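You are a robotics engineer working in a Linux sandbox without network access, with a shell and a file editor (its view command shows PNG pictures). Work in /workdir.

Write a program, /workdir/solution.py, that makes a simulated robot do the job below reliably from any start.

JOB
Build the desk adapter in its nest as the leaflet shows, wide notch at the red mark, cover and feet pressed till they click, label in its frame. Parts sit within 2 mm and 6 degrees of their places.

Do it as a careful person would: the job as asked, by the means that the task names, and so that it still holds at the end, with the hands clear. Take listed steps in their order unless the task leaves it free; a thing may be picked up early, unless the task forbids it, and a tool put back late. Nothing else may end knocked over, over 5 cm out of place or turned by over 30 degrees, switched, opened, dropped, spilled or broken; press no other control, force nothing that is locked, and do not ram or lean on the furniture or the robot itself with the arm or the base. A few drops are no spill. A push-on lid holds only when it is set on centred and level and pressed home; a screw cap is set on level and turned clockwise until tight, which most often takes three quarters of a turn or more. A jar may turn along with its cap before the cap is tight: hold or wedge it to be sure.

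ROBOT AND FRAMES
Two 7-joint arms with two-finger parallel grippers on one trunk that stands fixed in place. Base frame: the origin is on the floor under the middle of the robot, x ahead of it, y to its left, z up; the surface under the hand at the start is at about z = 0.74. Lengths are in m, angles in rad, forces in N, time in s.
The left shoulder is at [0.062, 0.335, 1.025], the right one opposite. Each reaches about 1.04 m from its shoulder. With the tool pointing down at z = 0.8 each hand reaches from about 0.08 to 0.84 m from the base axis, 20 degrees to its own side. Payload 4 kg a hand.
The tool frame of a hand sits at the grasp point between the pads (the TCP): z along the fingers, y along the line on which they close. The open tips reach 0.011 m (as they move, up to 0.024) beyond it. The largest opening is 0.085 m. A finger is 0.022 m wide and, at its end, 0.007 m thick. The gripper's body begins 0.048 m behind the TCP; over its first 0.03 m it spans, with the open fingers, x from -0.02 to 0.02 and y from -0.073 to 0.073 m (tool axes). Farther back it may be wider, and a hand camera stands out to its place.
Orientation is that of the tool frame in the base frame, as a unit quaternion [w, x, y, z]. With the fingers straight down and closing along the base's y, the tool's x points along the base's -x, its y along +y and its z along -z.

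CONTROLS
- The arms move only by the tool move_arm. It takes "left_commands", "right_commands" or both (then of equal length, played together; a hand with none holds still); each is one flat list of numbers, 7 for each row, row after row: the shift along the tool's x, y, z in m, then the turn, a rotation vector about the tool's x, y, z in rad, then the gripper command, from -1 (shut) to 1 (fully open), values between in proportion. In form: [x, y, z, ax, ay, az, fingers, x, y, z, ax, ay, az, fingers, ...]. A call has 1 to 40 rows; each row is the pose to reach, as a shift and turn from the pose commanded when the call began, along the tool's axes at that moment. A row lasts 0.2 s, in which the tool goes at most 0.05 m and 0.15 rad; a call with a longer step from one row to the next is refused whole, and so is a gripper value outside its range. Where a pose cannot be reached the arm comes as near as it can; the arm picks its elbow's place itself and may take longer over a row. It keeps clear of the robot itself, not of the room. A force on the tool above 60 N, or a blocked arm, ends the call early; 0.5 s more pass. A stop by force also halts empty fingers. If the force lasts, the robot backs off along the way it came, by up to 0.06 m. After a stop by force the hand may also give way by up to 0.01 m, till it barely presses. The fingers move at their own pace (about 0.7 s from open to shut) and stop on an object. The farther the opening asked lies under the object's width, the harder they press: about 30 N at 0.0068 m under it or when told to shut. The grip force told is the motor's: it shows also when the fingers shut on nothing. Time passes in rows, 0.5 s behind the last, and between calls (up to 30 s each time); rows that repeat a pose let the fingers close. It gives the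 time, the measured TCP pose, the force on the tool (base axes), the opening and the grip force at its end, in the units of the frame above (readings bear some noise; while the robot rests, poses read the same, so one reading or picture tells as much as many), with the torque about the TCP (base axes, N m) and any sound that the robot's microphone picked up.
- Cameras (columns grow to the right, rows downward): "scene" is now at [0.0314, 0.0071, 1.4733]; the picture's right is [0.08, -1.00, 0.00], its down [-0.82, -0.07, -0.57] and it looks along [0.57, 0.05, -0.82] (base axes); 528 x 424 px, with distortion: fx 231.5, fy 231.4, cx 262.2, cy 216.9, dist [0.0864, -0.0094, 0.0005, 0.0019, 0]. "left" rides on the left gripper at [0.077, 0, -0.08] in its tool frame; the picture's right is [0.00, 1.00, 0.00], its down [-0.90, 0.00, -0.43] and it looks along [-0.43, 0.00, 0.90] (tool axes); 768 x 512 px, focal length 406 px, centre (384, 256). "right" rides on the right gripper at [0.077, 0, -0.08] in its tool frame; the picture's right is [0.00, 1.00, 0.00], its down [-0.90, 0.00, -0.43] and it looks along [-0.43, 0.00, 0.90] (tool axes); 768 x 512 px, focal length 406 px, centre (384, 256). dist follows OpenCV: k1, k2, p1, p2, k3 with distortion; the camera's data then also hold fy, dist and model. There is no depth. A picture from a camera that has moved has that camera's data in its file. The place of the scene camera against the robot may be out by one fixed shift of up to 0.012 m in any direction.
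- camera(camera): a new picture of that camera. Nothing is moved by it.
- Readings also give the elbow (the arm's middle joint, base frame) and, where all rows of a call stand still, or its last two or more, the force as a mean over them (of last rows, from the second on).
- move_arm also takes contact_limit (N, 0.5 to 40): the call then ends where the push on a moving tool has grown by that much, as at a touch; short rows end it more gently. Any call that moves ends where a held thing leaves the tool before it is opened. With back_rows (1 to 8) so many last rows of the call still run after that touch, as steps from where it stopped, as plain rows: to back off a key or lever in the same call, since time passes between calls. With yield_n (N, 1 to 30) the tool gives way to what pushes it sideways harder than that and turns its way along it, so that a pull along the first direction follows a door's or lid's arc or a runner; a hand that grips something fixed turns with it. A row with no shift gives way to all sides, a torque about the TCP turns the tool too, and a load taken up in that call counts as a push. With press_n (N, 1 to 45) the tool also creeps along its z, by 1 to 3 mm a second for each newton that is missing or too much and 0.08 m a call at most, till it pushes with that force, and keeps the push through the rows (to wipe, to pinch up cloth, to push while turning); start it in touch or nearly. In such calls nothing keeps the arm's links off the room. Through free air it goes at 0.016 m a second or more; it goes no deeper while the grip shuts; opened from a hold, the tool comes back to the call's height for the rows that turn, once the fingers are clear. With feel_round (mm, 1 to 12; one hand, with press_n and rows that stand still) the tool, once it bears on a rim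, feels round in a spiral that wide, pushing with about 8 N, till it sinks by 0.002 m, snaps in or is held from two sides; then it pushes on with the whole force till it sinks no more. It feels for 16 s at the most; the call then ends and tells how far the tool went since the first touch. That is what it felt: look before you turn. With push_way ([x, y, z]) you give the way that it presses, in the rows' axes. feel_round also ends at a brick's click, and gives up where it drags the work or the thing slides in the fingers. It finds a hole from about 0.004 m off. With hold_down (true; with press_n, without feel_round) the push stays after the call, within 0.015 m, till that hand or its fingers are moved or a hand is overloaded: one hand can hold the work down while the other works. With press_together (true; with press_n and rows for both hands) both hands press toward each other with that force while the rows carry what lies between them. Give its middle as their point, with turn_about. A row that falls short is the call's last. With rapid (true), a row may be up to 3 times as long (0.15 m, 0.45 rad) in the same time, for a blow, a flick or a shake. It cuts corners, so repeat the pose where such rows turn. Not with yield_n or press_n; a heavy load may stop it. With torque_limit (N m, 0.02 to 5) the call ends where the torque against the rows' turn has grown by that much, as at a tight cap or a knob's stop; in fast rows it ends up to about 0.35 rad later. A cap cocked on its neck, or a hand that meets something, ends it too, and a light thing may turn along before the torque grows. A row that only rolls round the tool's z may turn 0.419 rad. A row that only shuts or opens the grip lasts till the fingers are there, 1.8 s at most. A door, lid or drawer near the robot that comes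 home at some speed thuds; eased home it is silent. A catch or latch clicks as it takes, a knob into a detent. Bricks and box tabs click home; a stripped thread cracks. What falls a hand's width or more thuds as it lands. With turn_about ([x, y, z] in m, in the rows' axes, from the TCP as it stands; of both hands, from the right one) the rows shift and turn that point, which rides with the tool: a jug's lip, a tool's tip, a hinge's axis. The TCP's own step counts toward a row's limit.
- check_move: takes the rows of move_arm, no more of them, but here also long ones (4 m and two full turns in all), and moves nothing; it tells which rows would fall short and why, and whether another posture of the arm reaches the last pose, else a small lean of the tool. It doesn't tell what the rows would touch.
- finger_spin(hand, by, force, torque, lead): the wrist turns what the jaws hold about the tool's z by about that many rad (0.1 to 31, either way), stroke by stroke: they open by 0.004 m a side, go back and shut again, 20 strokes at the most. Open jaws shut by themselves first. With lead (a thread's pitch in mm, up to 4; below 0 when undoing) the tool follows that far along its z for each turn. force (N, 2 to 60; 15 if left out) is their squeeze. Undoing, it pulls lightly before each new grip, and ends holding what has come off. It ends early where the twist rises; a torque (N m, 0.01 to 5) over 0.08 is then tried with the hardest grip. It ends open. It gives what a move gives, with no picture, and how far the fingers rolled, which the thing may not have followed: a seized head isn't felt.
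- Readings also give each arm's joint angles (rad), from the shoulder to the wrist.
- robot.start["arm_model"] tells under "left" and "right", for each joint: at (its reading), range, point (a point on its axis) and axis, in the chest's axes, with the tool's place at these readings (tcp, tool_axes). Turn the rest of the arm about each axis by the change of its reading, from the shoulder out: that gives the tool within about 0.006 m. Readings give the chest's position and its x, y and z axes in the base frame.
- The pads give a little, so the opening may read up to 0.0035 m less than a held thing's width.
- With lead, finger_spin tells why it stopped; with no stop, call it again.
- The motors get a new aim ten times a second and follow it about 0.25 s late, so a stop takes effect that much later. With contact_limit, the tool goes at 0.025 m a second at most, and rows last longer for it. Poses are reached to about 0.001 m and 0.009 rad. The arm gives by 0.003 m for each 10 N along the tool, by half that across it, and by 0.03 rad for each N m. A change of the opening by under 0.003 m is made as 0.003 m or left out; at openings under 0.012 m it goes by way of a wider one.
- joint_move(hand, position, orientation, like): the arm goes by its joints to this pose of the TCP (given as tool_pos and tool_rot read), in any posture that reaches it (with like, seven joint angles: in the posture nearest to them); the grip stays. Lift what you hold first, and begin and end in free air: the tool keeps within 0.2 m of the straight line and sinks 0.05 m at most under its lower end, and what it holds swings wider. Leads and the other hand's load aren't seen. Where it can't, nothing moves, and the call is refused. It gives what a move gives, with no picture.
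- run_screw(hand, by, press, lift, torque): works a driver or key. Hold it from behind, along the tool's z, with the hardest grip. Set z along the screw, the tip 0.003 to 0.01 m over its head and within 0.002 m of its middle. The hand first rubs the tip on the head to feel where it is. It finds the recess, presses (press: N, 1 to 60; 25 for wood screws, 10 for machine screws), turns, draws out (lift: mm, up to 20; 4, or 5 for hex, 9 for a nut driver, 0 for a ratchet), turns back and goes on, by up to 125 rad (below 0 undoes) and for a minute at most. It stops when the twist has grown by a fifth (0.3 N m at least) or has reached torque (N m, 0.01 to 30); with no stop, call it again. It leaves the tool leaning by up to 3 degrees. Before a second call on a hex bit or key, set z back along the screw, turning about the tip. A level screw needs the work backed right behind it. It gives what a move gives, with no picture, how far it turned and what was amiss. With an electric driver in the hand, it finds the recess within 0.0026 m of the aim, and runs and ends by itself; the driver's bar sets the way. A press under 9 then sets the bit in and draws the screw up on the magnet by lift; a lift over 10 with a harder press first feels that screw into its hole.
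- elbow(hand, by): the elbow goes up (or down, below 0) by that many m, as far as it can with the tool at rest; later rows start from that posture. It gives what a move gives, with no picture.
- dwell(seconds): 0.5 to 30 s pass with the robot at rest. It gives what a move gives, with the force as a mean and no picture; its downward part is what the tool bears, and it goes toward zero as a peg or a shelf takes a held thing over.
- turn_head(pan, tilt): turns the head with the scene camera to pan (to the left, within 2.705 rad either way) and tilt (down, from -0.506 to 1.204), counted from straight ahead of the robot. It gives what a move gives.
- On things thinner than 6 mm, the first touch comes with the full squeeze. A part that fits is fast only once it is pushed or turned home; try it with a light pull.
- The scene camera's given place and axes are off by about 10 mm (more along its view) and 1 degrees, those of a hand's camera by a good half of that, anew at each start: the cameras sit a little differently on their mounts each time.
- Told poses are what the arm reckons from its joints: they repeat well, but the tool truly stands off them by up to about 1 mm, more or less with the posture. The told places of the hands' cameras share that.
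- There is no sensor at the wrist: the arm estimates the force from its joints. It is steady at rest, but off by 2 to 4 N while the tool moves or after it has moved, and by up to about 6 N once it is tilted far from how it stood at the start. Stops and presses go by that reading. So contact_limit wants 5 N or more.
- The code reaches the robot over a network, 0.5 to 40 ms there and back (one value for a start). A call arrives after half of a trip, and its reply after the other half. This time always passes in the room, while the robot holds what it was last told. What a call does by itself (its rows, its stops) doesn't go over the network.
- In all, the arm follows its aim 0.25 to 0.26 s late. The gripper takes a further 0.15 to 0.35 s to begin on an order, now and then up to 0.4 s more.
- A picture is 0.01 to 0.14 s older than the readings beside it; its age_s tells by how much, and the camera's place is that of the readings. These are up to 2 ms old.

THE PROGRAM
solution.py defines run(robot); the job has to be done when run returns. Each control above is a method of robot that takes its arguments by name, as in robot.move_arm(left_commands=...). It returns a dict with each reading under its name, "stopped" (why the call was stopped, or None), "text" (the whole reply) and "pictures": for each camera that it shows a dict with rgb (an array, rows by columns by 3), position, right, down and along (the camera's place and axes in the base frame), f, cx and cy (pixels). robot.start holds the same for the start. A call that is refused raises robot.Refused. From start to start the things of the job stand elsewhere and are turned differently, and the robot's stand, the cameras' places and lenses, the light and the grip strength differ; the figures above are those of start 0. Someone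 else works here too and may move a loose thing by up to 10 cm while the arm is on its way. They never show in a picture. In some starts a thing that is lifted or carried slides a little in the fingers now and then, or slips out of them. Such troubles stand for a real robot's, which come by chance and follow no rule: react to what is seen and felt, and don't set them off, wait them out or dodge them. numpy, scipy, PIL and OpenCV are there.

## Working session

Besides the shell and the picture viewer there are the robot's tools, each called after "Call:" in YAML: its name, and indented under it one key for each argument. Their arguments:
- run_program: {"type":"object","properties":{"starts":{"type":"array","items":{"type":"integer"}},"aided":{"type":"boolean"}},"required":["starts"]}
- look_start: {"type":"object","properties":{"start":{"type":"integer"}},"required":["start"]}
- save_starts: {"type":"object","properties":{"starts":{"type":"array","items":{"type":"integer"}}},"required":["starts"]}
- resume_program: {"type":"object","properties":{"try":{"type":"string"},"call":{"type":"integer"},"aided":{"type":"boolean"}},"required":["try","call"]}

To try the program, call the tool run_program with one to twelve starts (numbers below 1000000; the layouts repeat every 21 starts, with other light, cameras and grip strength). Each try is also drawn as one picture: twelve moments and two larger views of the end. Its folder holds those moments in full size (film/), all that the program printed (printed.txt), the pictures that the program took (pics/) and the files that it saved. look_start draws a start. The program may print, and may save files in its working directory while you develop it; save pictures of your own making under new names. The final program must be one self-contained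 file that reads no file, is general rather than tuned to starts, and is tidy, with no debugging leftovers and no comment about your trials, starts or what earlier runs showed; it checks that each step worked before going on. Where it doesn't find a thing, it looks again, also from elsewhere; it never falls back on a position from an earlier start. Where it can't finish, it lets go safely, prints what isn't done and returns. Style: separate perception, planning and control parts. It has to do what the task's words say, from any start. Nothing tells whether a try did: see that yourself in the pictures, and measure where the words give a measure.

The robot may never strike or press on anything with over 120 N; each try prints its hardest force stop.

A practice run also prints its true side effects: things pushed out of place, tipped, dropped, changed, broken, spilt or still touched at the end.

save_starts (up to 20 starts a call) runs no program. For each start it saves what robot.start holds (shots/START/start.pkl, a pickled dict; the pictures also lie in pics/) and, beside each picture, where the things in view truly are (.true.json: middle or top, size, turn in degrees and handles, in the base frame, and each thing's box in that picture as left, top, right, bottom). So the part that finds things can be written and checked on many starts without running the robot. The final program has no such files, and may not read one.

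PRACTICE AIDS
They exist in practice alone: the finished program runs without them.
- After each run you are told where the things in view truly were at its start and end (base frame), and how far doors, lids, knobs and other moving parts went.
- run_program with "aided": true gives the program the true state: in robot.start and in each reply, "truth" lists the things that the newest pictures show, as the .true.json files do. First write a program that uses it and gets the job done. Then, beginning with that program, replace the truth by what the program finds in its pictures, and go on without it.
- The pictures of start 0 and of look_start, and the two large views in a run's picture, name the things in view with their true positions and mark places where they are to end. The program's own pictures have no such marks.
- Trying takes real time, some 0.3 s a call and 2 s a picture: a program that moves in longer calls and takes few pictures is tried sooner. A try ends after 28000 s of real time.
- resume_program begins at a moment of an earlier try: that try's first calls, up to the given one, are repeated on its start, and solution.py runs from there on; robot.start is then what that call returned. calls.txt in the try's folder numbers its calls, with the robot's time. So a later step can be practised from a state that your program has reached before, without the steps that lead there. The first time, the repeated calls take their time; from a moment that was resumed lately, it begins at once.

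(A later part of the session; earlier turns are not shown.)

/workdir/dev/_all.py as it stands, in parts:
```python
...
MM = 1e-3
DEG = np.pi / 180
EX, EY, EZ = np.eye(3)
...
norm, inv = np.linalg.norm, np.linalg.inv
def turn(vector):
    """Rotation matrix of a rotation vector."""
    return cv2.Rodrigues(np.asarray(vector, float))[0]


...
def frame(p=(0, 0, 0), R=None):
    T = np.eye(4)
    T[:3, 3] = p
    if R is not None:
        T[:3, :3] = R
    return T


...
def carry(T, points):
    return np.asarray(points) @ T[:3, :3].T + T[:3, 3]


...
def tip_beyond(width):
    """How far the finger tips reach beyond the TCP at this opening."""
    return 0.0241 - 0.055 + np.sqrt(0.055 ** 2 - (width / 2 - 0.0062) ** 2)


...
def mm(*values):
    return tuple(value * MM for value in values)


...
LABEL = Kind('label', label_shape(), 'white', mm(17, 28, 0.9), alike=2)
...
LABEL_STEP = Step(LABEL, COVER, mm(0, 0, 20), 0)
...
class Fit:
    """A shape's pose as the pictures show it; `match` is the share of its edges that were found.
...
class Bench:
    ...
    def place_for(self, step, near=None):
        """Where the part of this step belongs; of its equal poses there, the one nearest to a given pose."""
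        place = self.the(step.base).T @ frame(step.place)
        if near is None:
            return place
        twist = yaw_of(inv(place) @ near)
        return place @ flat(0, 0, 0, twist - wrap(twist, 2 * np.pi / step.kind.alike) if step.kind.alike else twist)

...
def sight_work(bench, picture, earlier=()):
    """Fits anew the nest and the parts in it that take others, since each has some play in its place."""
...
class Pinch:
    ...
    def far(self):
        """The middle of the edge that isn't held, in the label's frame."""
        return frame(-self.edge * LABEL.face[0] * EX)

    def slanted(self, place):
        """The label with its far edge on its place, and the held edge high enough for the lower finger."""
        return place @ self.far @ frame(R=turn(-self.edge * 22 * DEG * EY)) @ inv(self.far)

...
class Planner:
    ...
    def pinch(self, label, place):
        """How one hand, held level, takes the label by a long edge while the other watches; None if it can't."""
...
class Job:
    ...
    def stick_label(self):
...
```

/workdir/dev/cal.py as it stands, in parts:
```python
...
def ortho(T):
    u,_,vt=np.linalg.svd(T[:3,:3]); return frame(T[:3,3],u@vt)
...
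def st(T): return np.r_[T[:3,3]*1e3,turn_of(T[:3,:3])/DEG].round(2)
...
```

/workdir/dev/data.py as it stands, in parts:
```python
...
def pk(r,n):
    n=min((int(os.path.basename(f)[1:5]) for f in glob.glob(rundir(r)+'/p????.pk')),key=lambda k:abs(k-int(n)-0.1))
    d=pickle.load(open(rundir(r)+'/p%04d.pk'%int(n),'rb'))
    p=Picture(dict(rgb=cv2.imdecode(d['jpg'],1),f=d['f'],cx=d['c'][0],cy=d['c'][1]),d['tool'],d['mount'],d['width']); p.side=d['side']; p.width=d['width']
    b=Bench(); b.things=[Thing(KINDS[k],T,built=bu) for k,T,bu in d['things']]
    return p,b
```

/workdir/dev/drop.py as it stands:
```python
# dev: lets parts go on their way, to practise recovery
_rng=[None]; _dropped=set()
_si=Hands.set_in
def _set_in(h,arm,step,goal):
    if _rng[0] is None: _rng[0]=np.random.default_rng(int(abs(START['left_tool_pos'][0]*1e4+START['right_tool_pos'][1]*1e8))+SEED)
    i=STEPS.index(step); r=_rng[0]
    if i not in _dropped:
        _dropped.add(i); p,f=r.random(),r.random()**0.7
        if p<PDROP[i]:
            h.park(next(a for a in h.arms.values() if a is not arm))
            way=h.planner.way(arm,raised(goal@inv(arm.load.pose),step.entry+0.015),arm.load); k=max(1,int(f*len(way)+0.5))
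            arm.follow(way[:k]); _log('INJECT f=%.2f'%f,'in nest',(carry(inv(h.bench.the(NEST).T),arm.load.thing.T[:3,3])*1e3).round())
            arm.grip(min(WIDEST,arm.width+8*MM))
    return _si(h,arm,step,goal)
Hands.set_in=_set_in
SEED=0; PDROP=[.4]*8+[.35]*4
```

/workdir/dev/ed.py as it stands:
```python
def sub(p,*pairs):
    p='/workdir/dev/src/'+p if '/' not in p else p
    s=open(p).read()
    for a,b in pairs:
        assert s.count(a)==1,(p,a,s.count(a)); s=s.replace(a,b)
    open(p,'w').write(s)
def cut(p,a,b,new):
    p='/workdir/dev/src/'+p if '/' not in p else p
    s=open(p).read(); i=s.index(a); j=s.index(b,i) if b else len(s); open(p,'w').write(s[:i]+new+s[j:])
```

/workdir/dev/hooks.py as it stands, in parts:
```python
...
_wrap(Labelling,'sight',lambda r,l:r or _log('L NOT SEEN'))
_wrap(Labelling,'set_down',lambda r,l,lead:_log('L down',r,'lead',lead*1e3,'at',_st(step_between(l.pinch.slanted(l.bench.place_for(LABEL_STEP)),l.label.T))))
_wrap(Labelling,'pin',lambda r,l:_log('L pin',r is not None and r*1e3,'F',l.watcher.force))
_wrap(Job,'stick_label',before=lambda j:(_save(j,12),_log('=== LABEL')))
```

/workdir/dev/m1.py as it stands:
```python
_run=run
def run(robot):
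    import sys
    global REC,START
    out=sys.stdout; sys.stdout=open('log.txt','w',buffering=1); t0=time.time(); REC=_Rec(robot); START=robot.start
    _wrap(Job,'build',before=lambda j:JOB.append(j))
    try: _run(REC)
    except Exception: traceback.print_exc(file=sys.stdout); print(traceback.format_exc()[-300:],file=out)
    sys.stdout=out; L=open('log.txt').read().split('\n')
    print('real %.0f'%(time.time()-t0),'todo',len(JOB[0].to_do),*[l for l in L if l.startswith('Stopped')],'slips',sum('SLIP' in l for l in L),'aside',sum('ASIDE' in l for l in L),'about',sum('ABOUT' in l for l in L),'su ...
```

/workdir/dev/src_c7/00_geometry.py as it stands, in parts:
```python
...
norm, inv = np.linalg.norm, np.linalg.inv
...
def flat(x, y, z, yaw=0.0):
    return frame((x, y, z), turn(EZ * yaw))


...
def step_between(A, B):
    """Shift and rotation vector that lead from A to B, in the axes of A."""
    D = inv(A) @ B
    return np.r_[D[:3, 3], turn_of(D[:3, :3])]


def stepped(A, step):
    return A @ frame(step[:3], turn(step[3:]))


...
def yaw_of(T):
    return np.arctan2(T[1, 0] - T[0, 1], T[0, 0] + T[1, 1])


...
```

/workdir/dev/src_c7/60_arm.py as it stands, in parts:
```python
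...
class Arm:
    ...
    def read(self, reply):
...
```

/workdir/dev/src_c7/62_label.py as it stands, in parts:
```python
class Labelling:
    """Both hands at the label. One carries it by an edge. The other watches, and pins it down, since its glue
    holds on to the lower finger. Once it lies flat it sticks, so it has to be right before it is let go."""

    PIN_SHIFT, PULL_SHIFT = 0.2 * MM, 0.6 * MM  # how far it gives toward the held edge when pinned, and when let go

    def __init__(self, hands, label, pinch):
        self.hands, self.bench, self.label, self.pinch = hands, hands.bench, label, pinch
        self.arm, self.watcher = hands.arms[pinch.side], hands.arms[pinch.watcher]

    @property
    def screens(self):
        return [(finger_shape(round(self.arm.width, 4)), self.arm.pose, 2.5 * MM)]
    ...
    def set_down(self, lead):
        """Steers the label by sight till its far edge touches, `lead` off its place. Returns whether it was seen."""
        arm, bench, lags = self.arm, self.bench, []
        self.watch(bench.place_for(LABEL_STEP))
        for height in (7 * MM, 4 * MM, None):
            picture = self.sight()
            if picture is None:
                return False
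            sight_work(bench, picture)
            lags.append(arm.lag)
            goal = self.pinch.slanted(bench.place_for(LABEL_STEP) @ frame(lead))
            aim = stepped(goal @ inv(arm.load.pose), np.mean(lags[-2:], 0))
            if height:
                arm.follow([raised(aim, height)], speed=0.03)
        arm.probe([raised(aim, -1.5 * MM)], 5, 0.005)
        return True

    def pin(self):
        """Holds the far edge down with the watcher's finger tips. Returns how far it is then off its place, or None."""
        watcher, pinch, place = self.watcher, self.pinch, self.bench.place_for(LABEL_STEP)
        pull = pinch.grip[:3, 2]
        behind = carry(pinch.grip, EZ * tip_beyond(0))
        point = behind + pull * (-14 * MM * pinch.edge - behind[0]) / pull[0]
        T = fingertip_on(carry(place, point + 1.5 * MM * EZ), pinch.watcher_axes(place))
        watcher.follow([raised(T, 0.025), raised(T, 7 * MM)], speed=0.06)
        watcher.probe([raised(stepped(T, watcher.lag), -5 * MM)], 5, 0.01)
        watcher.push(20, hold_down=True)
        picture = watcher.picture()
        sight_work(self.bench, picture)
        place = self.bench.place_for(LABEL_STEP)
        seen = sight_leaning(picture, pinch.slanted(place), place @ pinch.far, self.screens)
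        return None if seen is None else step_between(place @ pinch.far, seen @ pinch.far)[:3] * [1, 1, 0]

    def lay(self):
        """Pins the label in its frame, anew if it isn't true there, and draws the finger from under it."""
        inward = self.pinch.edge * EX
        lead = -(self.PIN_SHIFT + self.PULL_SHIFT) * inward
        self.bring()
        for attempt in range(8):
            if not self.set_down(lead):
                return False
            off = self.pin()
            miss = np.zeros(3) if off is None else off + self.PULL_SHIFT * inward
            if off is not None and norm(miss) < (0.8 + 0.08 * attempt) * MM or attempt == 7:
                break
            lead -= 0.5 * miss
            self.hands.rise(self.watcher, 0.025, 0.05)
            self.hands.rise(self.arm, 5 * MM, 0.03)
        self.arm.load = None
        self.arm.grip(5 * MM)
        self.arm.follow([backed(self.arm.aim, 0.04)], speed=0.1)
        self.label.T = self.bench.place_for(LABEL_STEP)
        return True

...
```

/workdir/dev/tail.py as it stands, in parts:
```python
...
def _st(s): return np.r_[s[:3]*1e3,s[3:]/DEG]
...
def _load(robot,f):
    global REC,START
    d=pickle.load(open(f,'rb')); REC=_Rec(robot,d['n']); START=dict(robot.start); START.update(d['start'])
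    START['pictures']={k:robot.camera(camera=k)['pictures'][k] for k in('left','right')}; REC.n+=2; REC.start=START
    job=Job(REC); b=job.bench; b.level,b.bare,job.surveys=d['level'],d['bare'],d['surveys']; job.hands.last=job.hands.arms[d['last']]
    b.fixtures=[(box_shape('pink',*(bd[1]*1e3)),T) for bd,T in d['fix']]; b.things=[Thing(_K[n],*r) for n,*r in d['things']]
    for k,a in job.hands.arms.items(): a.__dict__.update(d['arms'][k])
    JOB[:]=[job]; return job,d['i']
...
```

View /workdir/dev/v.png

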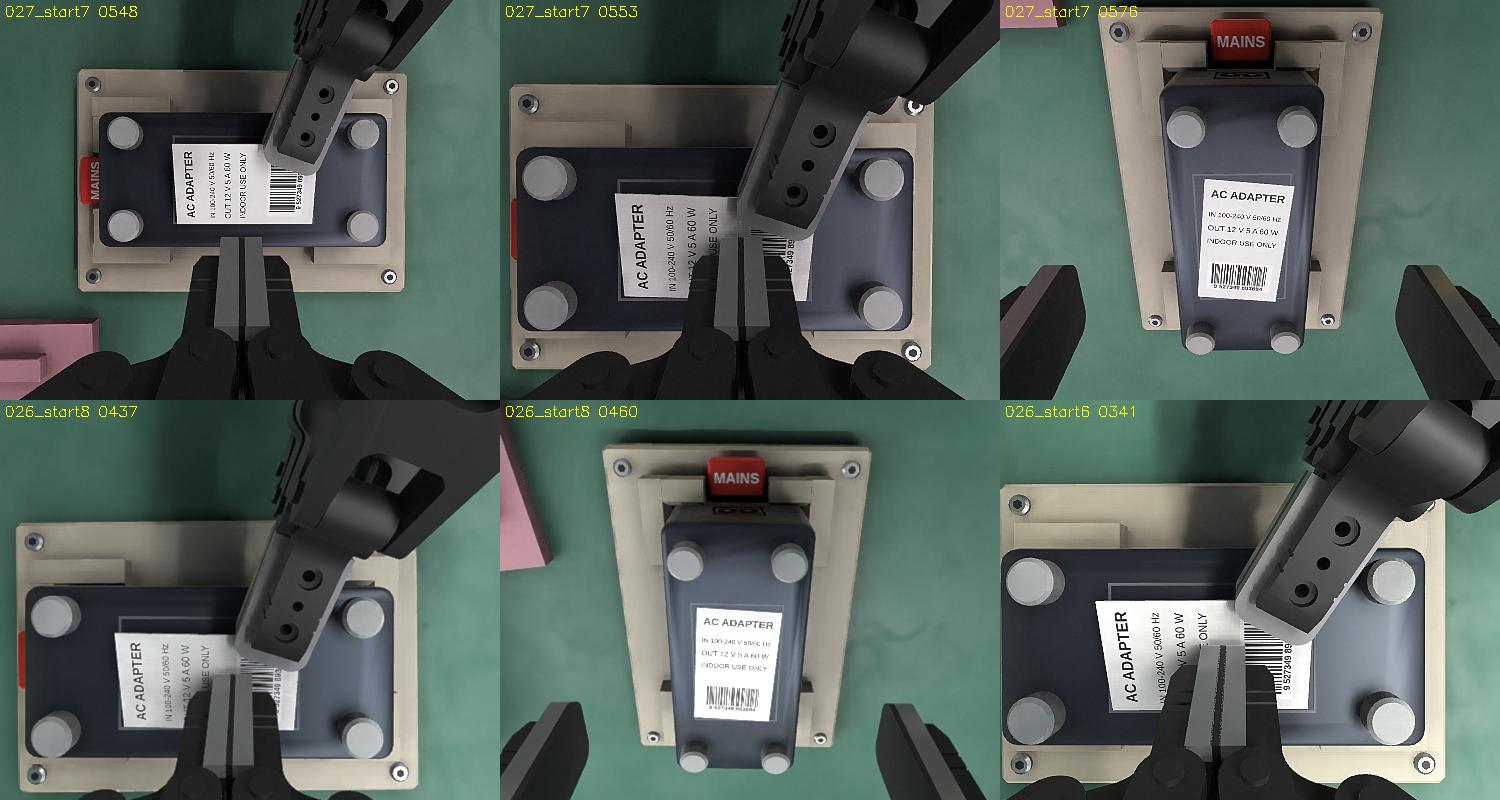

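```bash
cd /workdir/dev; cat > t18.py <<'E'
from cal import *
import re
def runs(rs):
    for r in rs:
        for d in sorted(glob.glob('/workdir/runs/%03d_start*'%r)):
            yield '%d.%s'%(r,d.split('start')[1]),open(d+'/log.txt').read().split('\n')
for name,L in runs(map(int,sys.argv[1:])):
    pins=[int(l.split()[0]) for l in L if ' L pin' in l]
    if not pins: continue
    for n in pins:
        p,b=pk(name,n); b.things=[t for t in b.things if t.kind is not LABEL]
        for t in b.things: t.T=ortho(t.T)
        sight_work(b,p); pl=b.place_for(LABEL_STEP); edge=1; far=frame(-17*MM*EX)
        fits=[]
        for a,dx,dy in itertools.product((12,17,22),(-1.5,0,1.5),(-1.5,0,1.5)):
            T=pl@frame(mm(dx,dy,0))@far@frame(R=turn(-edge*a*DEG*EY))@inv(far)
            fits.append(Fit(LABEL.shape,T,[p],(3*MM,3*MM,0.01*MM,0.001,0.1,0.1),(5,3,2),(),pl@far))
        f=max(fits,key=lambda f:f.match)
        R=p.tool[:3,:3]; tip=carry(inv(pl),carry(p.tool,EZ*(tip_beyond(0)-5.1*MM)-5.8*MM*np.sign(R[2,0])*EX))
        print(name,n,st(inv(pl@far)@f.T@far),'m%.2f'%f.match,'tip',(tip*1e3).round(1))
    print('   end',[l.split('inspect')[1][:60] for l in L[[i for i,l in enumerate(L) if ' L pin' in l][-1]:] if 'inspect' in l][:1])
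E
python t18.py 26 27; cat src/60_arm.py
```

```text
26.1 382 [ -1.01   0.77  -0.24   0.06 -21.37   0.59] m0.78 tip [-13.9  -3.6   8.1]
26.1 395 [ -0.11  -0.68  -0.23  -0.06 -21.1   -0.47] m0.79 tip [-13.2  -3.5   8.1]
26.1 408 [ -0.46   1.65  -0.25  -0.06 -21.56  -0.58] m0.80 tip [-13.7  -3.7   8. ]
26.1 421 [ -1.59  -2.36  -0.08   0.21 -20.21   1.44] m0.79 tip [-13.   -3.7   8.6]
26.1 434 [ -0.89   0.57  -0.23  -0.04 -20.76  -0.34] m0.80 tip [-13.3  -3.6   8.4]
   end [' True [-0.72  0.67 -0.06  0.02 -0.   -1.77] m0.98 free [-0.7']
26.17 410 [ -0.44   1.24   0.04   0.14 -20.56   0.72] m0.79 tip [-12.6  -2.5   8.5]
   end [' True [-0.59  0.94  0.03  0.02 -0.   -0.7 ] m0.98 free [-0.0']
26.3 459 [ -0.23   0.4   -0.22  -0.   -20.83   0.01] m0.75 tip [-13.4  -9.1   7.8]
   end [' True [ 0.52  1.26 -0.18  0.07 -0.   -1.02] m0.97 free [-0.5']
26.5 308 [ -1.13  -0.12  -0.22   0.27 -20.43   2.6 ] m0.80 tip [-13.9  -8.4   7.9]
   end [' True [-0.65  1.11 -0.02  0.01 -0.01  1.35] m0.98 free [-0.1']
26.6 328 [ -1.04   1.34  -0.24   0.06 -21.08   0.67] m0.80 tip [-13.7  -3.4   8.3]
26.6 341 [ -0.33   0.37  -0.25   0.03 -21.68   0.31] m0.79 tip [-13.7  -4.3   8.1]
   end [' True [-0.18  1.52 -0.08  0.03 -0.    0.13] m0.98 free [ 0.4']
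26.8 424 [ -0.71   0.81  -0.22   0.   -20.24   0.04] m0.82 tip [-13.5  -8.6   8. ]
26.8 437 [ -0.68  -0.11  -0.2   -0.1  -19.8   -0.84] m0.79 tip [-13.9  -8.2   7.9]
   end [' True [-0.45 -0.28  0.    0.01 -0.01 -2.97] m0.99 free [-0.0']
27.12 457 [ -1.23  -0.84  -0.05  -0.02 -13.79  -0.2 ] m0.57 tip [-13.1  -8.5   8.5]
27.12 470 [ -1.76  -1.83   0.02   0.24 -16.21   1.52] m0.50 tip [-12.8  -9.    9. ]
27.12 483 [  0.48   1.76  -0.03  -0.05 -20.74  -0.23] m0.79 tip [-13.8  -8.4   7.5]
27.12 496 [ -0.11   0.81  -0.09  -0.16 -20.5   -1.02] m0.80 tip [-13.9  -8.7   7.8]
   end [' False [-0.02  2.    0.01 -0.    0.   -0.77] m0.99 free [-0.']
27.13 514 [ -0.54   0.54  -0.     0.19 -21.19   1.81] m0.79 tip [-13.4  -3.3   8.2]
   end [' True [-0.17  1.77 -0.03  0.    0.01  0.75] m0.98 free [-0.1']
27.7 540 [ -1.34   0.62  -0.23  -0.22 -20.9   -2.02] m0.78 tip [-13.1  -8.2   8.6]
27.7 553 [ -0.59  -0.26  -0.23  -0.17 -21.05  -1.62] m0.78 tip [-13.6  -8.2   8. ]
   end [' False [ 0.13 -1.07 -0.11  0.03  0.   -5.58] m0.98 free [ 0.']
# ========================================================================================= Control


class Slipped(Exception):
    """The held thing has left the fingers."""

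    def __init__(self, arm, thing):
        super().__init__(f'the {thing.kind.name} slipped out of the fingers')
        self.arm, self.thing = arm, thing


class Arm:
    """One arm: the pose last commanded (`aim`), its readings, what it holds (`load`), and its moves."""

    def __init__(self, robot, side):
        self.robot, self.side = robot, side
        self.linkage = Linkage(robot.start, side)
        self.offset, self.opening, self.mount = np.zeros(3), WIDEST, MOUNT
        self.load, self.clicked = None, False
        self.read(robot.start)
        self.first_picture = self.picture(robot.start)
        self.aim = self.pose

    def calibrate(self, pictures):
        """Finds the camera's true place on the hand from the fingers in these pictures, and corrects them."""
        steps = [step_between(MOUNT, mount) for mount in map(camera_mount, pictures) if mount is not None]
        if steps:
            self.mount = stepped(MOUNT, np.median(steps, 0))
        for picture in pictures:
            picture.pose = picture.tool @ self.mount
        return bool(steps)

    def read(self, reply):
        w, x, y, z = reply[self.side + '_tool_rot']
        point = np.array(reply[self.side + '_tool_pos']) + self.offset
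        self.stands_at(frame(point, Rotation.from_quat([x, y, z, w]).as_matrix()))
        self.width, self.force = reply[self.side + '_width'], np.array(reply[self.side + '_wrist_force'])
        self.joints, self.elbow = reply[self.side + '_joint angles'], np.array(reply[self.side + '_elbow'])
        self.roll = (self.joints[4] + self.joints[6]) * self.linkage.sense
        self.stopped = reply['stopped']
        self.clicked |= bool(re.search('heard:.*(snap|click)', reply['text']))

    def picture(self, reply=None):
        """A picture from this hand. The camera's data also tell the tool's pose more finely than the readings."""
        data = (reply or self.robot.camera(camera=self.side))['pictures'][self.side]
        u, _, vt = np.linalg.svd(np.stack([data['right'], data['down'], data['along']], 1))
        tool = frame(data['position'], u @ vt) @ inv(MOUNT)
        self.offset = self.offset + tool[:3, 3] - self.pose[:3, 3]
        self.stands_at(tool)
        return Picture(data, tool, self.mount, self.width)

    def stands_at(self, pose):
        self.pose = pose
        if self.load:
            self.load.thing.T = pose @ self.load.pose

    @property
    def tangled(self):
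        """Whether the elbow has sunk or the wrist has turned over, so that the arm can't reach what it should."""
        return self.elbow[2] < self.linkage.elbow(self.pose)[2] - 0.08 or abs(self.joints[4]) > 1.9

    def holds(self, width):
        """Whether the opening is that of a thing of this width, given that the pads give a little."""
        return abs(self.width - width + 1.5 * MM) < 3.5 * MM

    def send(self, poses, **options):
        """One call of move_arm. Returns whether the arm came to the last pose."""
        order = float(np.clip(2 * self.opening / WIDEST - 1, -1, 1))
        rows = [float(value) for T in poses for value in (*step_between(self.aim, T), order)]
        self.read(self.robot.move_arm(**{self.side + '_commands': rows}, **options))
        distance, angle = gap_between(self.pose, poses[-1])
        there = not self.stopped and distance < 4 * MM and angle < 0.04
        self.aim = poses[-1] if there and 'press_n' not in options else self.pose
        if self.load and ('left the tool' in (self.stopped or '') or not self.holds(self.load.width)):
            lost, self.load = self.load.thing, None
            raise Slipped(self, lost)
        return there

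    def follow(self, way, speed=0.22, spin=0.7, **options):
        """Goes through these poses at up to `speed` m/s and `spin` rad/s, easing in and out."""
        way = [self.aim, *way]
        effort = [max(d / (0.2 * speed), a / (0.2 * spin), 1e-6) for d, a in map(gap_between, way, way[1:])]
        marks = np.r_[0, np.cumsum(effort)]
        count = int(np.ceil(marks[-1])) + 1
        while True:
            paces = np.minimum(np.minimum(np.arange(1, count + 1), np.arange(count, 0, -1) - 0.6) / 2.5, 1.0)
            if paces.sum() >= marks[-1]:
                break
            count += 1
        places = np.interp(np.cumsum(paces) * marks[-1] / paces.sum(), marks, np.arange(len(way)))
        rows = [blend(way[k], way[k + 1], s - k) for s in places for k in [min(int(s), len(way) - 2)]]
        while rows:
            many = next((k for k, T in enumerate(rows[:40]) if gap_between(self.aim, T)[1] > 2.9), 40)
            if not self.send(rows[:many], **options):
                return False
            rows = rows[many:]
        return True

    def unfold(self, T):
        """Goes to T by the joints, ending with the elbow up. Only for free air."""
        x, y, z, w = Rotation.from_matrix(T[:3, :3]).as_quat().tolist()
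        try:
            self.read(self.robot.joint_move(hand=self.side, position=T[:3, 3].tolist(), orientation=[w, x, y, z],
                                            like=self.linkage.angles(T)))
        except self.robot.Refused:
            return False
        self.aim = self.pose
        return not self.stopped

    def probe(self, way, limit=6.0, speed=0.015):
        """Goes slowly through these poses, stopping at a touch. Returns whether it got to the last untouched."""
        rows = []
        for A, B in zip([self.aim, *way], way):
            distance, angle = gap_between(A, B)
            count = int(np.clip(np.ceil(max(distance / (0.2 * speed), angle / 0.03)), 1, 40 // len(way)))
            rows += [blend(A, B, (k + 1) / count) for k in range(count)]
        return self.send(rows, contact_limit=limit)

    @property
    def lag(self):
        """How far the tool stands off the pose commanded, as a step in its own axes."""
        return step_between(self.pose, self.aim)

    def grip(self, opening):
        self.opening = opening
        self.send([self.aim])

    def rest(self, rows=2):
        self.send([self.aim] * rows)

    def push(self, force, **options):
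        """Pushes straight down with this force for a moment."""
        self.send([self.aim] * 8, press_n=force, push_way=(-self.aim[2, :3]).tolist(), **options)

    def feel_in(self, wide, force):
        """Feels round, `wide` mm at most, for the way down, and pushes on with this force."""
        self.send([self.aim] * 2, press_n=force, feel_round=wide, push_way=(-self.aim[2, :3]).tolist())
```

```bash
cd /workdir/dev; python - <<'E'
from ed import *
cut('62_label.py',"    PIN_SHIFT, PULL_SHIFT","    def __init__","    PULL = np.array([0.45 * MM, -0.3 * MM, 0, 0, 0, -1.3 * DEG])  # how it gives as the finger leaves its edge at +x\n    ASIDE = 0.0\n\n")
sub('62_label.py',("goal = self.pinch.slanted(bench.place_for(LABEL_STEP) @ frame(lead))","goal = self.pinch.slanted(stepped(bench.place_for(LABEL_STEP), lead))"),
("carry(place, point + 1.5 * MM * EZ)","carry(place, point + 1.5 * MM * EZ + self.ASIDE * EY)"),
("Returns how far it is then off its place, or None.","Returns how far off it would lie if flat, or None."),
("        return None if seen is None else step_between(place @ pinch.far, seen @ pinch.far)[:3] * [1, 1, 0]\n",
"""        if seen is None:
            return None
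        edge = inv(place) @ seen @ pinch.far
        return step_between(frame(), flat(*edge[:2, 3], 0, yaw_of(edge)) @ inv(pinch.far))
"""),
("""        inward = self.pinch.edge * EX
        lead = -(self.PIN_SHIFT + self.PULL_SHIFT) * inward
""","""        pull = self.PULL * [self.pinch.edge, 1, 1, 1, 1, self.pinch.edge]
        lead = -pull
"""),
("""            miss = np.zeros(3) if off is None else off + self.PULL_SHIFT * inward
            if off is not None and norm(miss) < (0.8 + 0.08 * attempt) * MM or attempt == 7:
                break
            lead -= 0.5 * miss
""","""            miss = np.zeros(6) if off is None else off + pull
            if off is not None and norm([*miss[:2] / (0.85 * MM), miss[5] / (2.2 * DEG)]) < 1 + 0.1 * attempt or attempt == 7:
                break
            lead = lead - 0.4 * miss
"""))
sub('/workdir/dev/hooks.py',("'lead',lead*1e3,","'lead',_st(lead)[[0,1,5]],"),("r is not None and r*1e3","r is not None and _st(r)[[0,1,5]]"))
E
sed -n 29,52p src/00_geometry.py; sed -n 69,78p src/00_geometry.py; cat build.py; grep -n "=== LABEL" ../runs/027_start7/log.txt ../runs/026_start8/log.txt; cat > x_label5.py <<'E'
def run(robot):
    import sys
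    out=sys.stdout; sys.stdout=open('log.txt','w',buffering=1)
    job,i=_load(robot,SNAP); Labelling.ASIDE=ASIDE*MM
    try: job.stick_label()
    except GaveUp as e: print(e)
    sys.stdout=out; print(*[l[:110] for l in open('log.txt').read().split('\n') if ' L pin' in l or 'inspect' in l],sep='\n')
E
echo "SNAP='/workdir/runs/027_start7/snap12.pk'; ASIDE=4" > cfg.py; python build.py tail.py hooks.py cfg.py x_label5.py
```

```text
def turn(vector):
    """Rotation matrix of a rotation vector."""
    return cv2.Rodrigues(np.asarray(vector, float))[0]


def turn_of(R):
    return Rotation.from_matrix(R).as_rotvec()


def swing(a, b):
    """The shortest turn from the direction a to the direction b, as a rotation vector."""
    axis = np.cross(a, b)
    return unit(axis) * np.arctan2(norm(axis), a @ b)


def frame(p=(0, 0, 0), R=None):
    T = np.eye(4)
    T[:3, 3] = p
    if R is not None:
        T[:3, :3] = R
    return T


def flat(x, y, z, yaw=0.0):
def step_between(A, B):
    """Shift and rotation vector that lead from A to B, in the axes of A."""
    D = inv(A) @ B
    return np.r_[D[:3, 3], turn_of(D[:3, :3])]


def stepped(A, step):
    return A @ frame(step[:3], turn(step[3:]))


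"""python build.py [tail.py]: joins src/*.py (and a dev tail) into solution.py"""
import sys,glob
def source(): return '\n\n'.join(open(f).read().rstrip('\n')+'\n' for f in sorted(glob.glob('/workdir/dev/src/*.py')))
if __name__=='__main__':
    s=source()+''.join('\n\n'+open(t).read() for t in sys.argv[1:])
    compile(s,'solution.py','exec'); open('/workdir/solution.py','w').write(s); print(s.count('\n'),'lines')
../runs/027_start7/log.txt:257: 514   907 === LABEL
../runs/026_start8/log.txt:226: 396   664 === LABEL
2496 lines
```

Call:
resume_program:
  try: "027_start7"
  call: 514

```text
start 7: the program ran to its end; ended at 999 s after 51 calls; force stops 0; side effects: none; picture: runs/028_start7/film.png
truly, at the start (base frame, m): lower shell middle [0.557, 0.021, 0.749], turned -170.0 degrees; shield channel middle [0.35, 0.095, 0.752], turned 140.0 degrees; finished circuit board middle [0.718, 0.056, 0.75], turned -38.0 degrees; grey inlet middle [0.622, -0.177, 0.752], turned 57.0 degrees; orange output block middle [0.575, -0.178, 0.752], turned -97.0 degrees; blue thermal pad middle [0.726, 0.282, 0.759], turned -89.0 degrees; copper shield can middle [0.549, -0.127, 0.752], turned -13.0 degrees; rating label middle [0.511, 0.48, 0.816], turned -79.0 degrees; desk adapter cover middle [0.537, 0.316, 0.75], turned -94.0 degrees; rubber foot middle [0.456, 0.196, 0.746], turned -33.0 degrees; rubber foot middle [0.497, 0.162, 0.746], turned -176.0 degrees; label feeder middle [0.565, 0.491, 0.777], turned -79.0 degrees; small parts holder middle [0.726, 0.327, 0.749], turned -89.0 degrees; leaflet middle [0.895, 0.197, 0.873], turned -90.0 degrees; mains inlet middle [0.532, 0.608, 0.758], turned -90.0 degrees
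truly, at the end (base frame, m): lower shell middle [0.611, 0.185, 0.761], turned -90.0 degrees; grey inlet middle [0.664, 0.185, 0.767], turned -90.0 degrees; rating label middle [0.611, 0.185, 0.791], turned -91.0 degrees; desk adapter cover middle [0.611, 0.185, 0.78], turned -90.0 degrees; rubber foot middle [0.561, 0.204, 0.793], turned -125.0 degrees; rubber foot middle [0.66, 0.166, 0.793], turned 105.0 degrees; rubber foot middle [0.562, 0.166, 0.793], turned -118.0 degrees; rubber foot middle [0.659, 0.204, 0.793], turned 10.0 degrees; small parts holder middle [0.726, 0.327, 0.749], turned -89.0 degrees; leaflet middle [0.895, 0.197, 0.873], turned -90.0 degrees; label feeder middle [0.565, 0.491, 0.777], turned -79.0 degrees; yellow transformer middle [0.662, 0.615, 0.762], turned -90.0 degrees
 542   954 L pin [-0.37  0.42 -0.28] F [-4.7  2.  20.2]
 565  1000 inspect True [-0.15  1.08 -0.08  0.01 -0.   -1.  ] m0.97 free [ 0.04  4.68  6.23  0.21 -0.23  0.25]
```

```bash
cd /workdir/dev; echo "SNAP='/workdir/runs/027_start7/snap12.pk'; ASIDE=0" > cfg.py; python build.py tail.py hooks.py cfg.py x_label5.py
```

```text
2496 lines
```

Call:
resume_program:
  try: "027_start7"
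  call: 514

```text
start 7: the program ran to its end; ended at 999 s after 51 calls; force stops 0; side effects: none; picture: runs/029_start7/film.png
truly, at the start (base frame, m): lower shell middle [0.557, 0.021, 0.749], turned -170.0 degrees; shield channel middle [0.35, 0.095, 0.752], turned 140.0 degrees; finished circuit board middle [0.718, 0.056, 0.75], turned -38.0 degrees; grey inlet middle [0.622, -0.177, 0.752], turned 57.0 degrees; orange output block middle [0.575, -0.178, 0.752], turned -97.0 degrees; blue thermal pad middle [0.726, 0.282, 0.759], turned -89.0 degrees; copper shield can middle [0.549, -0.127, 0.752], turned -13.0 degrees; rating label middle [0.511, 0.48, 0.816], turned -79.0 degrees; desk adapter cover middle [0.537, 0.316, 0.75], turned -94.0 degrees; rubber foot middle [0.456, 0.196, 0.746], turned -33.0 degrees; rubber foot middle [0.497, 0.162, 0.746], turned -176.0 degrees; label feeder middle [0.565, 0.491, 0.777], turned -79.0 degrees; small parts holder middle [0.726, 0.327, 0.749], turned -89.0 degrees; leaflet middle [0.895, 0.197, 0.873], turned -90.0 degrees; mains inlet middle [0.532, 0.608, 0.758], turned -90.0 degrees
truly, at the end (base frame, m): lower shell middle [0.611, 0.185, 0.761], turned -90.0 degrees; grey inlet middle [0.664, 0.185, 0.767], turned -90.0 degrees; rating label middle [0.611, 0.185, 0.791], turned -91.0 degrees; desk adapter cover middle [0.611, 0.185, 0.78], turned -90.0 degrees; rubber foot middle [0.561, 0.204, 0.793], turned -125.0 degrees; rubber foot middle [0.66, 0.166, 0.793], turned 105.0 degrees; rubber foot middle [0.562, 0.166, 0.793], turned -118.0 degrees; rubber foot middle [0.659, 0.204, 0.793], turned 10.0 degrees; small parts holder middle [0.726, 0.327, 0.749], turned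 -89.0 degrees; leaflet middle [0.895, 0.197, 0.873], turned -90.0 degrees; label feeder middle [0.565, 0.491, 0.777], turned -79.0 degrees
 542   952 L pin [-0.31  0.39  0.63] F [-3.3  3.2 19.5]
 565   999 inspect True [ 0.13  1.14 -0.08  0.02 -0.01 -1.  ] m0.97 free [-0.03  3.92  5.53 -0.2   1.05  0.47]
```

```bash
cd /workdir/dev; echo "SNAP='/workdir/runs/027_start7/snap12.pk'; ASIDE=8" > cfg.py; python build.py tail.py hooks.py cfg.py x_label5.py
```

```text
2496 lines
```

Call:
resume_program:
  try: "027_start7"
  call: 514

```text
start 7: the program ran to its end; ended at 1000 s after 51 calls; force stops 0; side effects: none; picture: runs/030_start7/film.png
truly, at the start (base frame, m): lower shell middle [0.557, 0.021, 0.749], turned -170.0 degrees; shield channel middle [0.35, 0.095, 0.752], turned 140.0 degrees; finished circuit board middle [0.718, 0.056, 0.75], turned -38.0 degrees; grey inlet middle [0.622, -0.177, 0.752], turned 57.0 degrees; orange output block middle [0.575, -0.178, 0.752], turned -97.0 degrees; blue thermal pad middle [0.726, 0.282, 0.759], turned -89.0 degrees; copper shield can middle [0.549, -0.127, 0.752], turned -13.0 degrees; rating label middle [0.511, 0.48, 0.816], turned -79.0 degrees; desk adapter cover middle [0.537, 0.316, 0.75], turned -94.0 degrees; rubber foot middle [0.456, 0.196, 0.746], turned -33.0 degrees; rubber foot middle [0.497, 0.162, 0.746], turned -176.0 degrees; label feeder middle [0.565, 0.491, 0.777], turned -79.0 degrees; small parts holder middle [0.726, 0.327, 0.749], turned -89.0 degrees; leaflet middle [0.895, 0.197, 0.873], turned -90.0 degrees; mains inlet middle [0.532, 0.608, 0.758], turned -90.0 degrees
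truly, at the end (base frame, m): lower shell middle [0.611, 0.185, 0.761], turned -90.0 degrees; grey inlet middle [0.664, 0.185, 0.767], turned -90.0 degrees; rating label middle [0.612, 0.185, 0.791], turned -89.0 degrees; desk adapter cover middle [0.611, 0.185, 0.78], turned -90.0 degrees; rubber foot middle [0.561, 0.204, 0.793], turned -125.0 degrees; rubber foot middle [0.66, 0.166, 0.793], turned 105.0 degrees; rubber foot middle [0.562, 0.166, 0.793], turned -118.0 degrees; rubber foot middle [0.659, 0.204, 0.793], turned 10.0 degrees; small parts holder middle [0.726, 0.327, 0.749], turned -89.0 degrees; leaflet middle [0.895, 0.197, 0.873], turned -90.0 degrees; label feeder middle [0.565, 0.491, 0.777], turned -78.0 degrees
 542   954 L pin [-0.23  0.9   1.38] F [-5.3  3.3 20.1]
 565  1000 inspect True [-0.06  1.72 -0.1   0.04 -0.01  0.64] m0.97 free [-0.07  5.06  7.27  1.12  0.3   0.42]
```

```bash
cd /workdir/dev; python - <<'E'
from ed import *
sub('62_label.py',("-1.3 * DEG])","-0.9 * DEG])"),("    ASIDE = 0.0\n",""),("point + 1.5 * MM * EZ + self.ASIDE * EY)","point + mm(0, 3, 1.5))"))
E
sed -i 's/^SEED=0/SEED=1/' drop.py; python build.py tail.py hooks.py drop.py m1.py
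```

```text
2513 lines
```

Call:
run_program:
  starts: [42,88,52,53,56,58]

```text
start 42: the program ran to its end; ended at 859 s after 503 calls; force stops 0; side effects: none; picture: runs/031_start42/film.png
truly, at the start (base frame, m): lower shell middle [0.424, -0.122, 0.749], turned 119.0 degrees; shield channel middle [0.697, -0.167, 0.752], turned -123.0 degrees; finished circuit board middle [0.403, -0.001, 0.75], turned 62.0 degrees; grey inlet middle [0.737, 0.03, 0.752], turned 7.0 degrees; orange output block middle [0.737, -0.069, 0.752], turned 153.0 degrees; blue thermal pad middle [0.707, 0.192, 0.759], turned -88.0 degrees; copper shield can middle [0.538, -0.197, 0.752], turned 22.0 degrees; rating label middle [0.53, 0.361, 0.816], turned -88.0 degrees; desk adapter cover middle [0.417, 0.137, 0.75], turned 26.0 degrees; rubber foot middle [0.584, 0.255, 0.746], turned -26.0 degrees; rubber foot middle [0.602, -0.016, 0.746], turned 26.0 degrees; rubber foot middle [0.504, 0.225, 0.746], turned -3.0 degrees; rubber foot middle [0.721, 0.37, 0.746], turned -37.0 degrees; label feeder middle [0.585, 0.362, 0.777], turned -88.0 degrees; mains inlet middle [0.532, 0.508, 0.758], turned -90.0 degrees; small parts holder middle [0.705, 0.237, 0.749], turned -88.0 degrees
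truly, at the end (base frame, m): lower shell middle [0.611, 0.084, 0.761], turned -90.0 degrees; grey inlet middle [0.664, 0.084, 0.767], turned -90.0 degrees; rating label middle [0.611, 0.085, 0.791], turned -90.0 degrees; desk adapter cover middle [0.611, 0.084, 0.78], turned -90.0 degrees; rubber foot middle [0.659, 0.065, 0.793], turned -118.0 degrees; rubber foot middle [0.562, 0.104, 0.793], turned -67.0 degrees; rubber foot middle [0.561, 0.066, 0.793], turned -12.0 degrees; rubber foot middle [0.66, 0.103, 0.793], turned -128.0 degrees; mains inlet middle [0.532, 0.508, 0.758], turned -90.0 degrees; green capacitor middle [0.532, 0.553, 0.76], turned -90.0 degrees; label feeder middle [0.585, 0.362, 0.777], turned -88.0 degrees; brown capacitor middle [0.596, 0.521, 0.764], turned -90.0 degrees; pink parts holder middle [0.6, 0.553, 0.745], turned -90.0 degrees; yellow transformer middle [0.662, 0.515, 0.762], turned -90.0 degrees; heat sink middle [0.662, 0.595, 0.762], turned -90.0 degrees
real 1233 todo 0 slips 4 aside 1 about 5 surveys 1

start 88: the program ran to its end; ended at 1509 s after 759 calls; force stops 0; side effects: none; picture: runs/031_start88/film.png
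truly, at the start (base frame, m): lower shell middle [0.61, -0.178, 0.749], turned 4.0 degrees; shield channel middle [0.417, 0.028, 0.752], turned -98.0 degrees; finished circuit board middle [0.564, 0.23, 0.75], turned -100.0 degrees; grey inlet middle [0.542, -0.219, 0.752], turned 40.0 degrees; orange output block middle [0.741, 0.05, 0.752], turned 94.0 degrees; blue thermal pad middle [0.715, 0.195, 0.759], turned -90.0 degrees; copper shield can middle [0.688, -0.154, 0.752], turned 57.0 degrees; rating label middle [0.45, 0.361, 0.816], turned -80.0 degrees; desk adapter cover middle [0.447, 0.142, 0.75], turned 170.0 degrees; rubber foot middle [0.751, 0.131, 0.746], turned 126.0 degrees; rubber foot middle [0.718, 0.055, 0.746], turned -25.0 degrees; rubber foot middle [0.71, 0.357, 0.746], turned -58.0 degrees; rubber foot middle [0.646, 0.171, 0.746], turned -174.0 degrees; label feeder middle [0.504, 0.37, 0.777], turned -80.0 degrees; small parts holder middle [0.715, 0.24, 0.749], turned -90.0 degrees
truly, at the end (base frame, m): lower shell middle [0.611, 0.085, 0.761], turned -90.0 degrees; rating label middle [0.45, 0.361, 0.816], turned -80.0 degrees; desk adapter cover middle [0.611, 0.085, 0.78], turned -90.0 degrees; rubber foot middle [0.466, -0.03, 0.745], turned 49.0 degrees; rubber foot middle [0.448, 0.009, 0.746], turned -180.0 degrees; label feeder middle [0.504, 0.37, 0.777], turned -80.0 degrees; mains inlet middle [0.532, 0.508, 0.758], turned -90.0 degrees; green capacitor middle [0.532, 0.553, 0.76], turned -90.0 degrees; blue film capacitor middle [0.532, 0.598, 0.757], turned -90.0 degrees; brown capacitor middle [0.596, 0.521, 0.764], turned -90.0 degrees; pink parts holder middle [0.6, 0.553, 0.745], turned -90.0 degrees; green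 capacitor middle [0.596, 0.601, 0.76], turned -90.0 degrees; yellow transformer middle [0.662, 0.515, 0.762], turned -90.0 degrees; heat sink middle [0.662, 0.595, 0.762], turned -90.0 degrees
real 1996 todo 3 Stopped: the rubber foot could not be set in. Not done: rubber foot, rubber foot, label. slips 7 aside 2 about 9 surveys 5

start 52: the program ran to its end; ended at 738 s after 358 calls; force stops 0; side effects: none; picture: runs/031_start52/film.png
truly, at the start (base frame, m): lower shell middle [0.525, -0.196, 0.749], turned -51.0 degrees; shield channel middle [0.613, -0.366, 0.752], turned -176.0 degrees; finished circuit board middle [0.539, -0.352, 0.75], turned -10.0 degrees; grey inlet middle [0.657, -0.258, 0.752], turned 21.0 degrees; orange output block middle [0.455, -0.051, 0.752], turned -178.0 degrees; blue thermal pad middle [0.715, 0.095, 0.759], turned -90.0 degrees; copper shield can middle [0.712, -0.145, 0.752], turned -111.0 degrees; rating label middle [0.456, 0.235, 0.816], turned -72.0 degrees; desk adapter cover middle [0.45, 0.089, 0.75], turned 63.0 degrees; rubber foot middle [0.604, 0.144, 0.746], turned -68.0 degrees; rubber foot middle [0.502, 0.001, 0.746], turned -10.0 degrees; rubber foot middle [0.663, 0.302, 0.746], turned -39.0 degrees; rubber foot middle [0.627, 0.212, 0.746], turned 104.0 degrees; label feeder middle [0.509, 0.253, 0.777], turned -72.0 degrees; mains inlet middle [0.532, 0.408, 0.758], turned -90.0 degrees; brown capacitor middle [0.596, 0.421, 0.764], turned -90.0 degrees
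truly, at the end (base frame, m): lower shell middle [0.611, -0.014, 0.761], turned -90.0 degrees; shield channel middle [0.611, -0.014, 0.767], turned 90.0 degrees; finished circuit board middle [0.611, -0.014, 0.769], turned -90.0 degrees; grey inlet middle [0.448, -0.001, 0.748], turned -176.0 degrees; orange output block middle [0.557, -0.015, 0.767], turned -91.0 degrees; blue thermal pad middle [0.715, 0.095, 0.759], turned -90.0 degrees; copper shield can middle [0.712, -0.145, 0.752], turned -111.0 degrees; rating label middle [0.456, 0.235, 0.816], turned -72.0 degrees; desk adapter cover middle [0.45, 0.089, 0.75], turned 63.0 degrees; rubber foot middle [0.604, 0.144, 0.746], turned -68.0 degrees; rubber foot middle [0.627, 0.212, 0.746], turned 104.0 degrees; mains inlet middle [0.532, 0.408, 0.758], turned -90.0 degrees; brown capacitor middle [0.596, 0.421, 0.764], turned -90.0 degrees; label feeder middle [0.509, 0.253, 0.777], turned -72.0 degrees; pink parts holder middle [0.6, 0.453, 0.745], turned -90.0 degrees; yellow transformer middle [0.662, 0.415, 0.762], turned -90.0 degrees
real 1076 todo 9 Stopped: the inlet could not be set in. Not done: inlet, thermal pad, shield can, cover, rubber foot, rubber foot, rubber foot, rubber foot, label. slips 4 aside 0 about 10 surveys 4

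start 53: the program ran to its end; ended at 921 s after 507 calls; force stops 0; side effects: none; picture: runs/031_start53/film.png
truly, at the start (base frame, m): lower shell middle [0.587, -0.045, 0.749], turned -54.0 degrees; shield channel middle [0.473, 0.163, 0.752], turned -8.0 degrees; finished circuit board middle [0.446, 0.033, 0.75], turned 76.0 degrees; grey inlet middle [0.727, 0.046, 0.752], turned -73.0 degrees; orange output block middle [0.531, -0.166, 0.752], turned -78.0 degrees; blue thermal pad middle [0.717, 0.25, 0.759], turned -100.0 degrees; copper shield can middle [0.699, -0.029, 0.752], turned -27.0 degrees; rating label middle [0.497, 0.4, 0.816], turned -74.0 degrees; desk adapter cover middle [0.488, 0.256, 0.75], turned -89.0 degrees; rubber foot middle [0.67, 0.392, 0.746], turned 71.0 degrees; rubber foot middle [0.782, 0.414, 0.746], turned -25.0 degrees; rubber foot middle [0.595, 0.215, 0.746], turned -98.0 degrees; rubber foot middle [0.725, 0.199, 0.746], turned -93.0 degrees; label feeder middle [0.55, 0.415, 0.777], turned -74.0 degrees; small parts holder middle [0.725, 0.294, 0.749], turned -100.0 degrees; mains inlet middle [0.532, 0.558, 0.758], turned -90.0 degrees
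truly, at the end (base frame, m): lower shell middle [0.611, 0.134, 0.761], turned -90.0 degrees; rating label middle [0.612, 0.135, 0.791], turned -89.0 degrees; desk adapter cover middle [0.611, 0.134, 0.78], turned -90.0 degrees; rubber foot middle [0.66, 0.115, 0.793], turned -69.0 degrees; rubber foot middle [0.562, 0.116, 0.793], turned -106.0 degrees; rubber foot middle [0.562, 0.154, 0.793], turned -82.0 degrees; rubber foot middle [0.66, 0.153, 0.793], turned 173.0 degrees; label feeder middle [0.55, 0.415, 0.777], turned -74.0 degrees; mains inlet middle [0.532, 0.558, 0.758], turned -90.0 degrees; brown capacitor middle [0.596, 0.571, 0.764], turned -90.0 degrees; blue film capacitor middle [0.532, 0.648, 0.757], turned -90.0 degrees; pink parts holder middle [0.6, 0.603, 0.745], turned -90.0 degrees; yellow transformer middle [0.662, 0.565, 0.762], turned -90.0 degrees; heat sink middle [0.662, 0.645, 0.762], turned -90.0 degrees
real 1319 todo 0 slips 8 aside 0 about 9 surveys 2

start 56: the program ran to its end; ended at 629 s after 386 calls; force stops 0; side effects: none; picture: runs/031_start56/film.png
truly, at the start (base frame, m): lower shell middle [0.58, -0.018, 0.749], turned -92.0 degrees; shield channel middle [0.854, -0.103, 0.752], turned -166.0 degrees; finished circuit board middle [0.407, -0.065, 0.75], turned -111.0 degrees; grey inlet middle [0.441, 0.117, 0.752], turned -174.0 degrees; orange output block middle [0.459, 0.061, 0.752], turned 1.0 degrees; blue thermal pad middle [0.682, 0.227, 0.759], turned -113.0 degrees; copper shield can middle [0.502, -0.107, 0.752], turned 101.0 degrees; rating label middle [0.498, 0.422, 0.816], turned -76.0 degrees; desk adapter cover middle [0.513, 0.267, 0.75], turned -86.0 degrees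; rubber foot middle [0.372, 0.148, 0.746], turned 177.0 degrees; rubber foot middle [0.48, 0.097, 0.746], turned -52.0 degrees; rubber foot middle [0.453, 0.371, 0.746], turned 64.0 degrees; rubber foot middle [0.604, 0.263, 0.746], turned -138.0 degrees; label feeder middle [0.551, 0.436, 0.777], turned -76.0 degrees; mains inlet middle [0.532, 0.558, 0.758], turned -90.0 degrees; brown capacitor middle [0.596, 0.571, 0.764], turned -90.0 degrees
truly, at the end (base frame, m): lower shell middle [0.611, 0.134, 0.761], turned -90.0 degrees; grey inlet middle [0.664, 0.134, 0.767], turned -90.0 degrees; rating label middle [0.611, 0.135, 0.791], turned -88.0 degrees; desk adapter cover middle [0.611, 0.134, 0.78], turned -90.0 degrees; rubber foot middle [0.562, 0.154, 0.793], turned 88.0 degrees; rubber foot middle [0.66, 0.153, 0.793], turned 124.0 degrees; rubber foot middle [0.66, 0.115, 0.793], turned -157.0 degrees; rubber foot middle [0.562, 0.116, 0.793], turned 61.0 degrees; label feeder middle [0.551, 0.436, 0.777], turned -76.0 degrees; mains inlet middle [0.532, 0.558, 0.758], turned -90.0 degrees; green capacitor middle [0.532, 0.603, 0.76], turned -90.0 degrees; brown capacitor middle [0.596, 0.571, 0.764], turned -90.0 degrees; blue film capacitor middle [0.532, 0.648, 0.757], turned -90.0 degrees; pink parts holder middle [0.6, 0.603, 0.745], turned -90.0 degrees; yellow transformer middle [0.662, 0.565, 0.762], turned -90.0 degrees; heat sink middle [0.662, 0.645, 0.762], turned -90.0 degrees
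real 983 todo 0 slips 2 aside 0 about 3 surveys 1

start 58: the program ran to its end; ended at 1122 s after 581 calls; force stops 0; side effects: none; picture: runs/031_start58/film.png
truly, at the start (base frame, m): lower shell middle [0.464, -0.102, 0.749], turned 97.0 degrees; shield channel middle [0.661, -0.232, 0.752], turned -144.0 degrees; finished circuit board middle [0.42, -0.223, 0.75], turned -88.0 degrees; grey inlet middle [0.738, -0.086, 0.752], turned 178.0 degrees; orange output block middle [0.728, -0.21, 0.752], turned 179.0 degrees; blue thermal pad middle [0.752, 0.17, 0.759], turned -91.0 degrees; copper shield can middle [0.642, -0.323, 0.752], turned 170.0 degrees; rating label middle [0.553, 0.32, 0.816], turned -106.0 degrees; desk adapter cover middle [0.587, 0.163, 0.75], turned 110.0 degrees; rubber foot middle [0.688, 0.109, 0.746], turned 51.0 degrees; rubber foot middle [0.501, 0.061, 0.746], turned 157.0 degrees; rubber foot middle [0.584, -0.067, 0.746], turned 49.0 degrees; label feeder middle [0.606, 0.305, 0.777], turned -106.0 degrees; small parts holder middle [0.752, 0.215, 0.749], turned -91.0 degrees
truly, at the end (base frame, m): lower shell middle [0.661, 0.035, 0.761], turned -90.0 degrees; rating label middle [0.662, 0.035, 0.791], turned -89.0 degrees; desk adapter cover middle [0.661, 0.035, 0.78], turned -90.0 degrees; rubber foot middle [0.612, 0.016, 0.793], turned -36.0 degrees; rubber foot middle [0.612, 0.054, 0.793], turned 64.0 degrees; rubber foot middle [0.71, 0.054, 0.793], turned 11.0 degrees; rubber foot middle [0.71, 0.016, 0.793], turned -50.0 degrees; mains inlet middle [0.582, 0.458, 0.758], turned -90.0 degrees; green capacitor middle [0.582, 0.503, 0.76], turned -90.0 degrees; blue film capacitor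 middle [0.582, 0.548, 0.757], turned -90.0 degrees; label feeder middle [0.606, 0.305, 0.777], turned -106.0 degrees; brown capacitor middle [0.646, 0.471, 0.764], turned -90.0 degrees; green capacitor middle [0.646, 0.551, 0.76], turned -90.0 degrees; pink parts holder middle [0.65, 0.503, 0.745], turned -90.0 degrees; yellow transformer middle [0.712, 0.465, 0.762], turned -90.0 degrees; heat sink middle [0.712, 0.545, 0.762], turned -90.0 degrees
real 1531 todo 0 slips 5 aside 0 about 7 surveys 3
```

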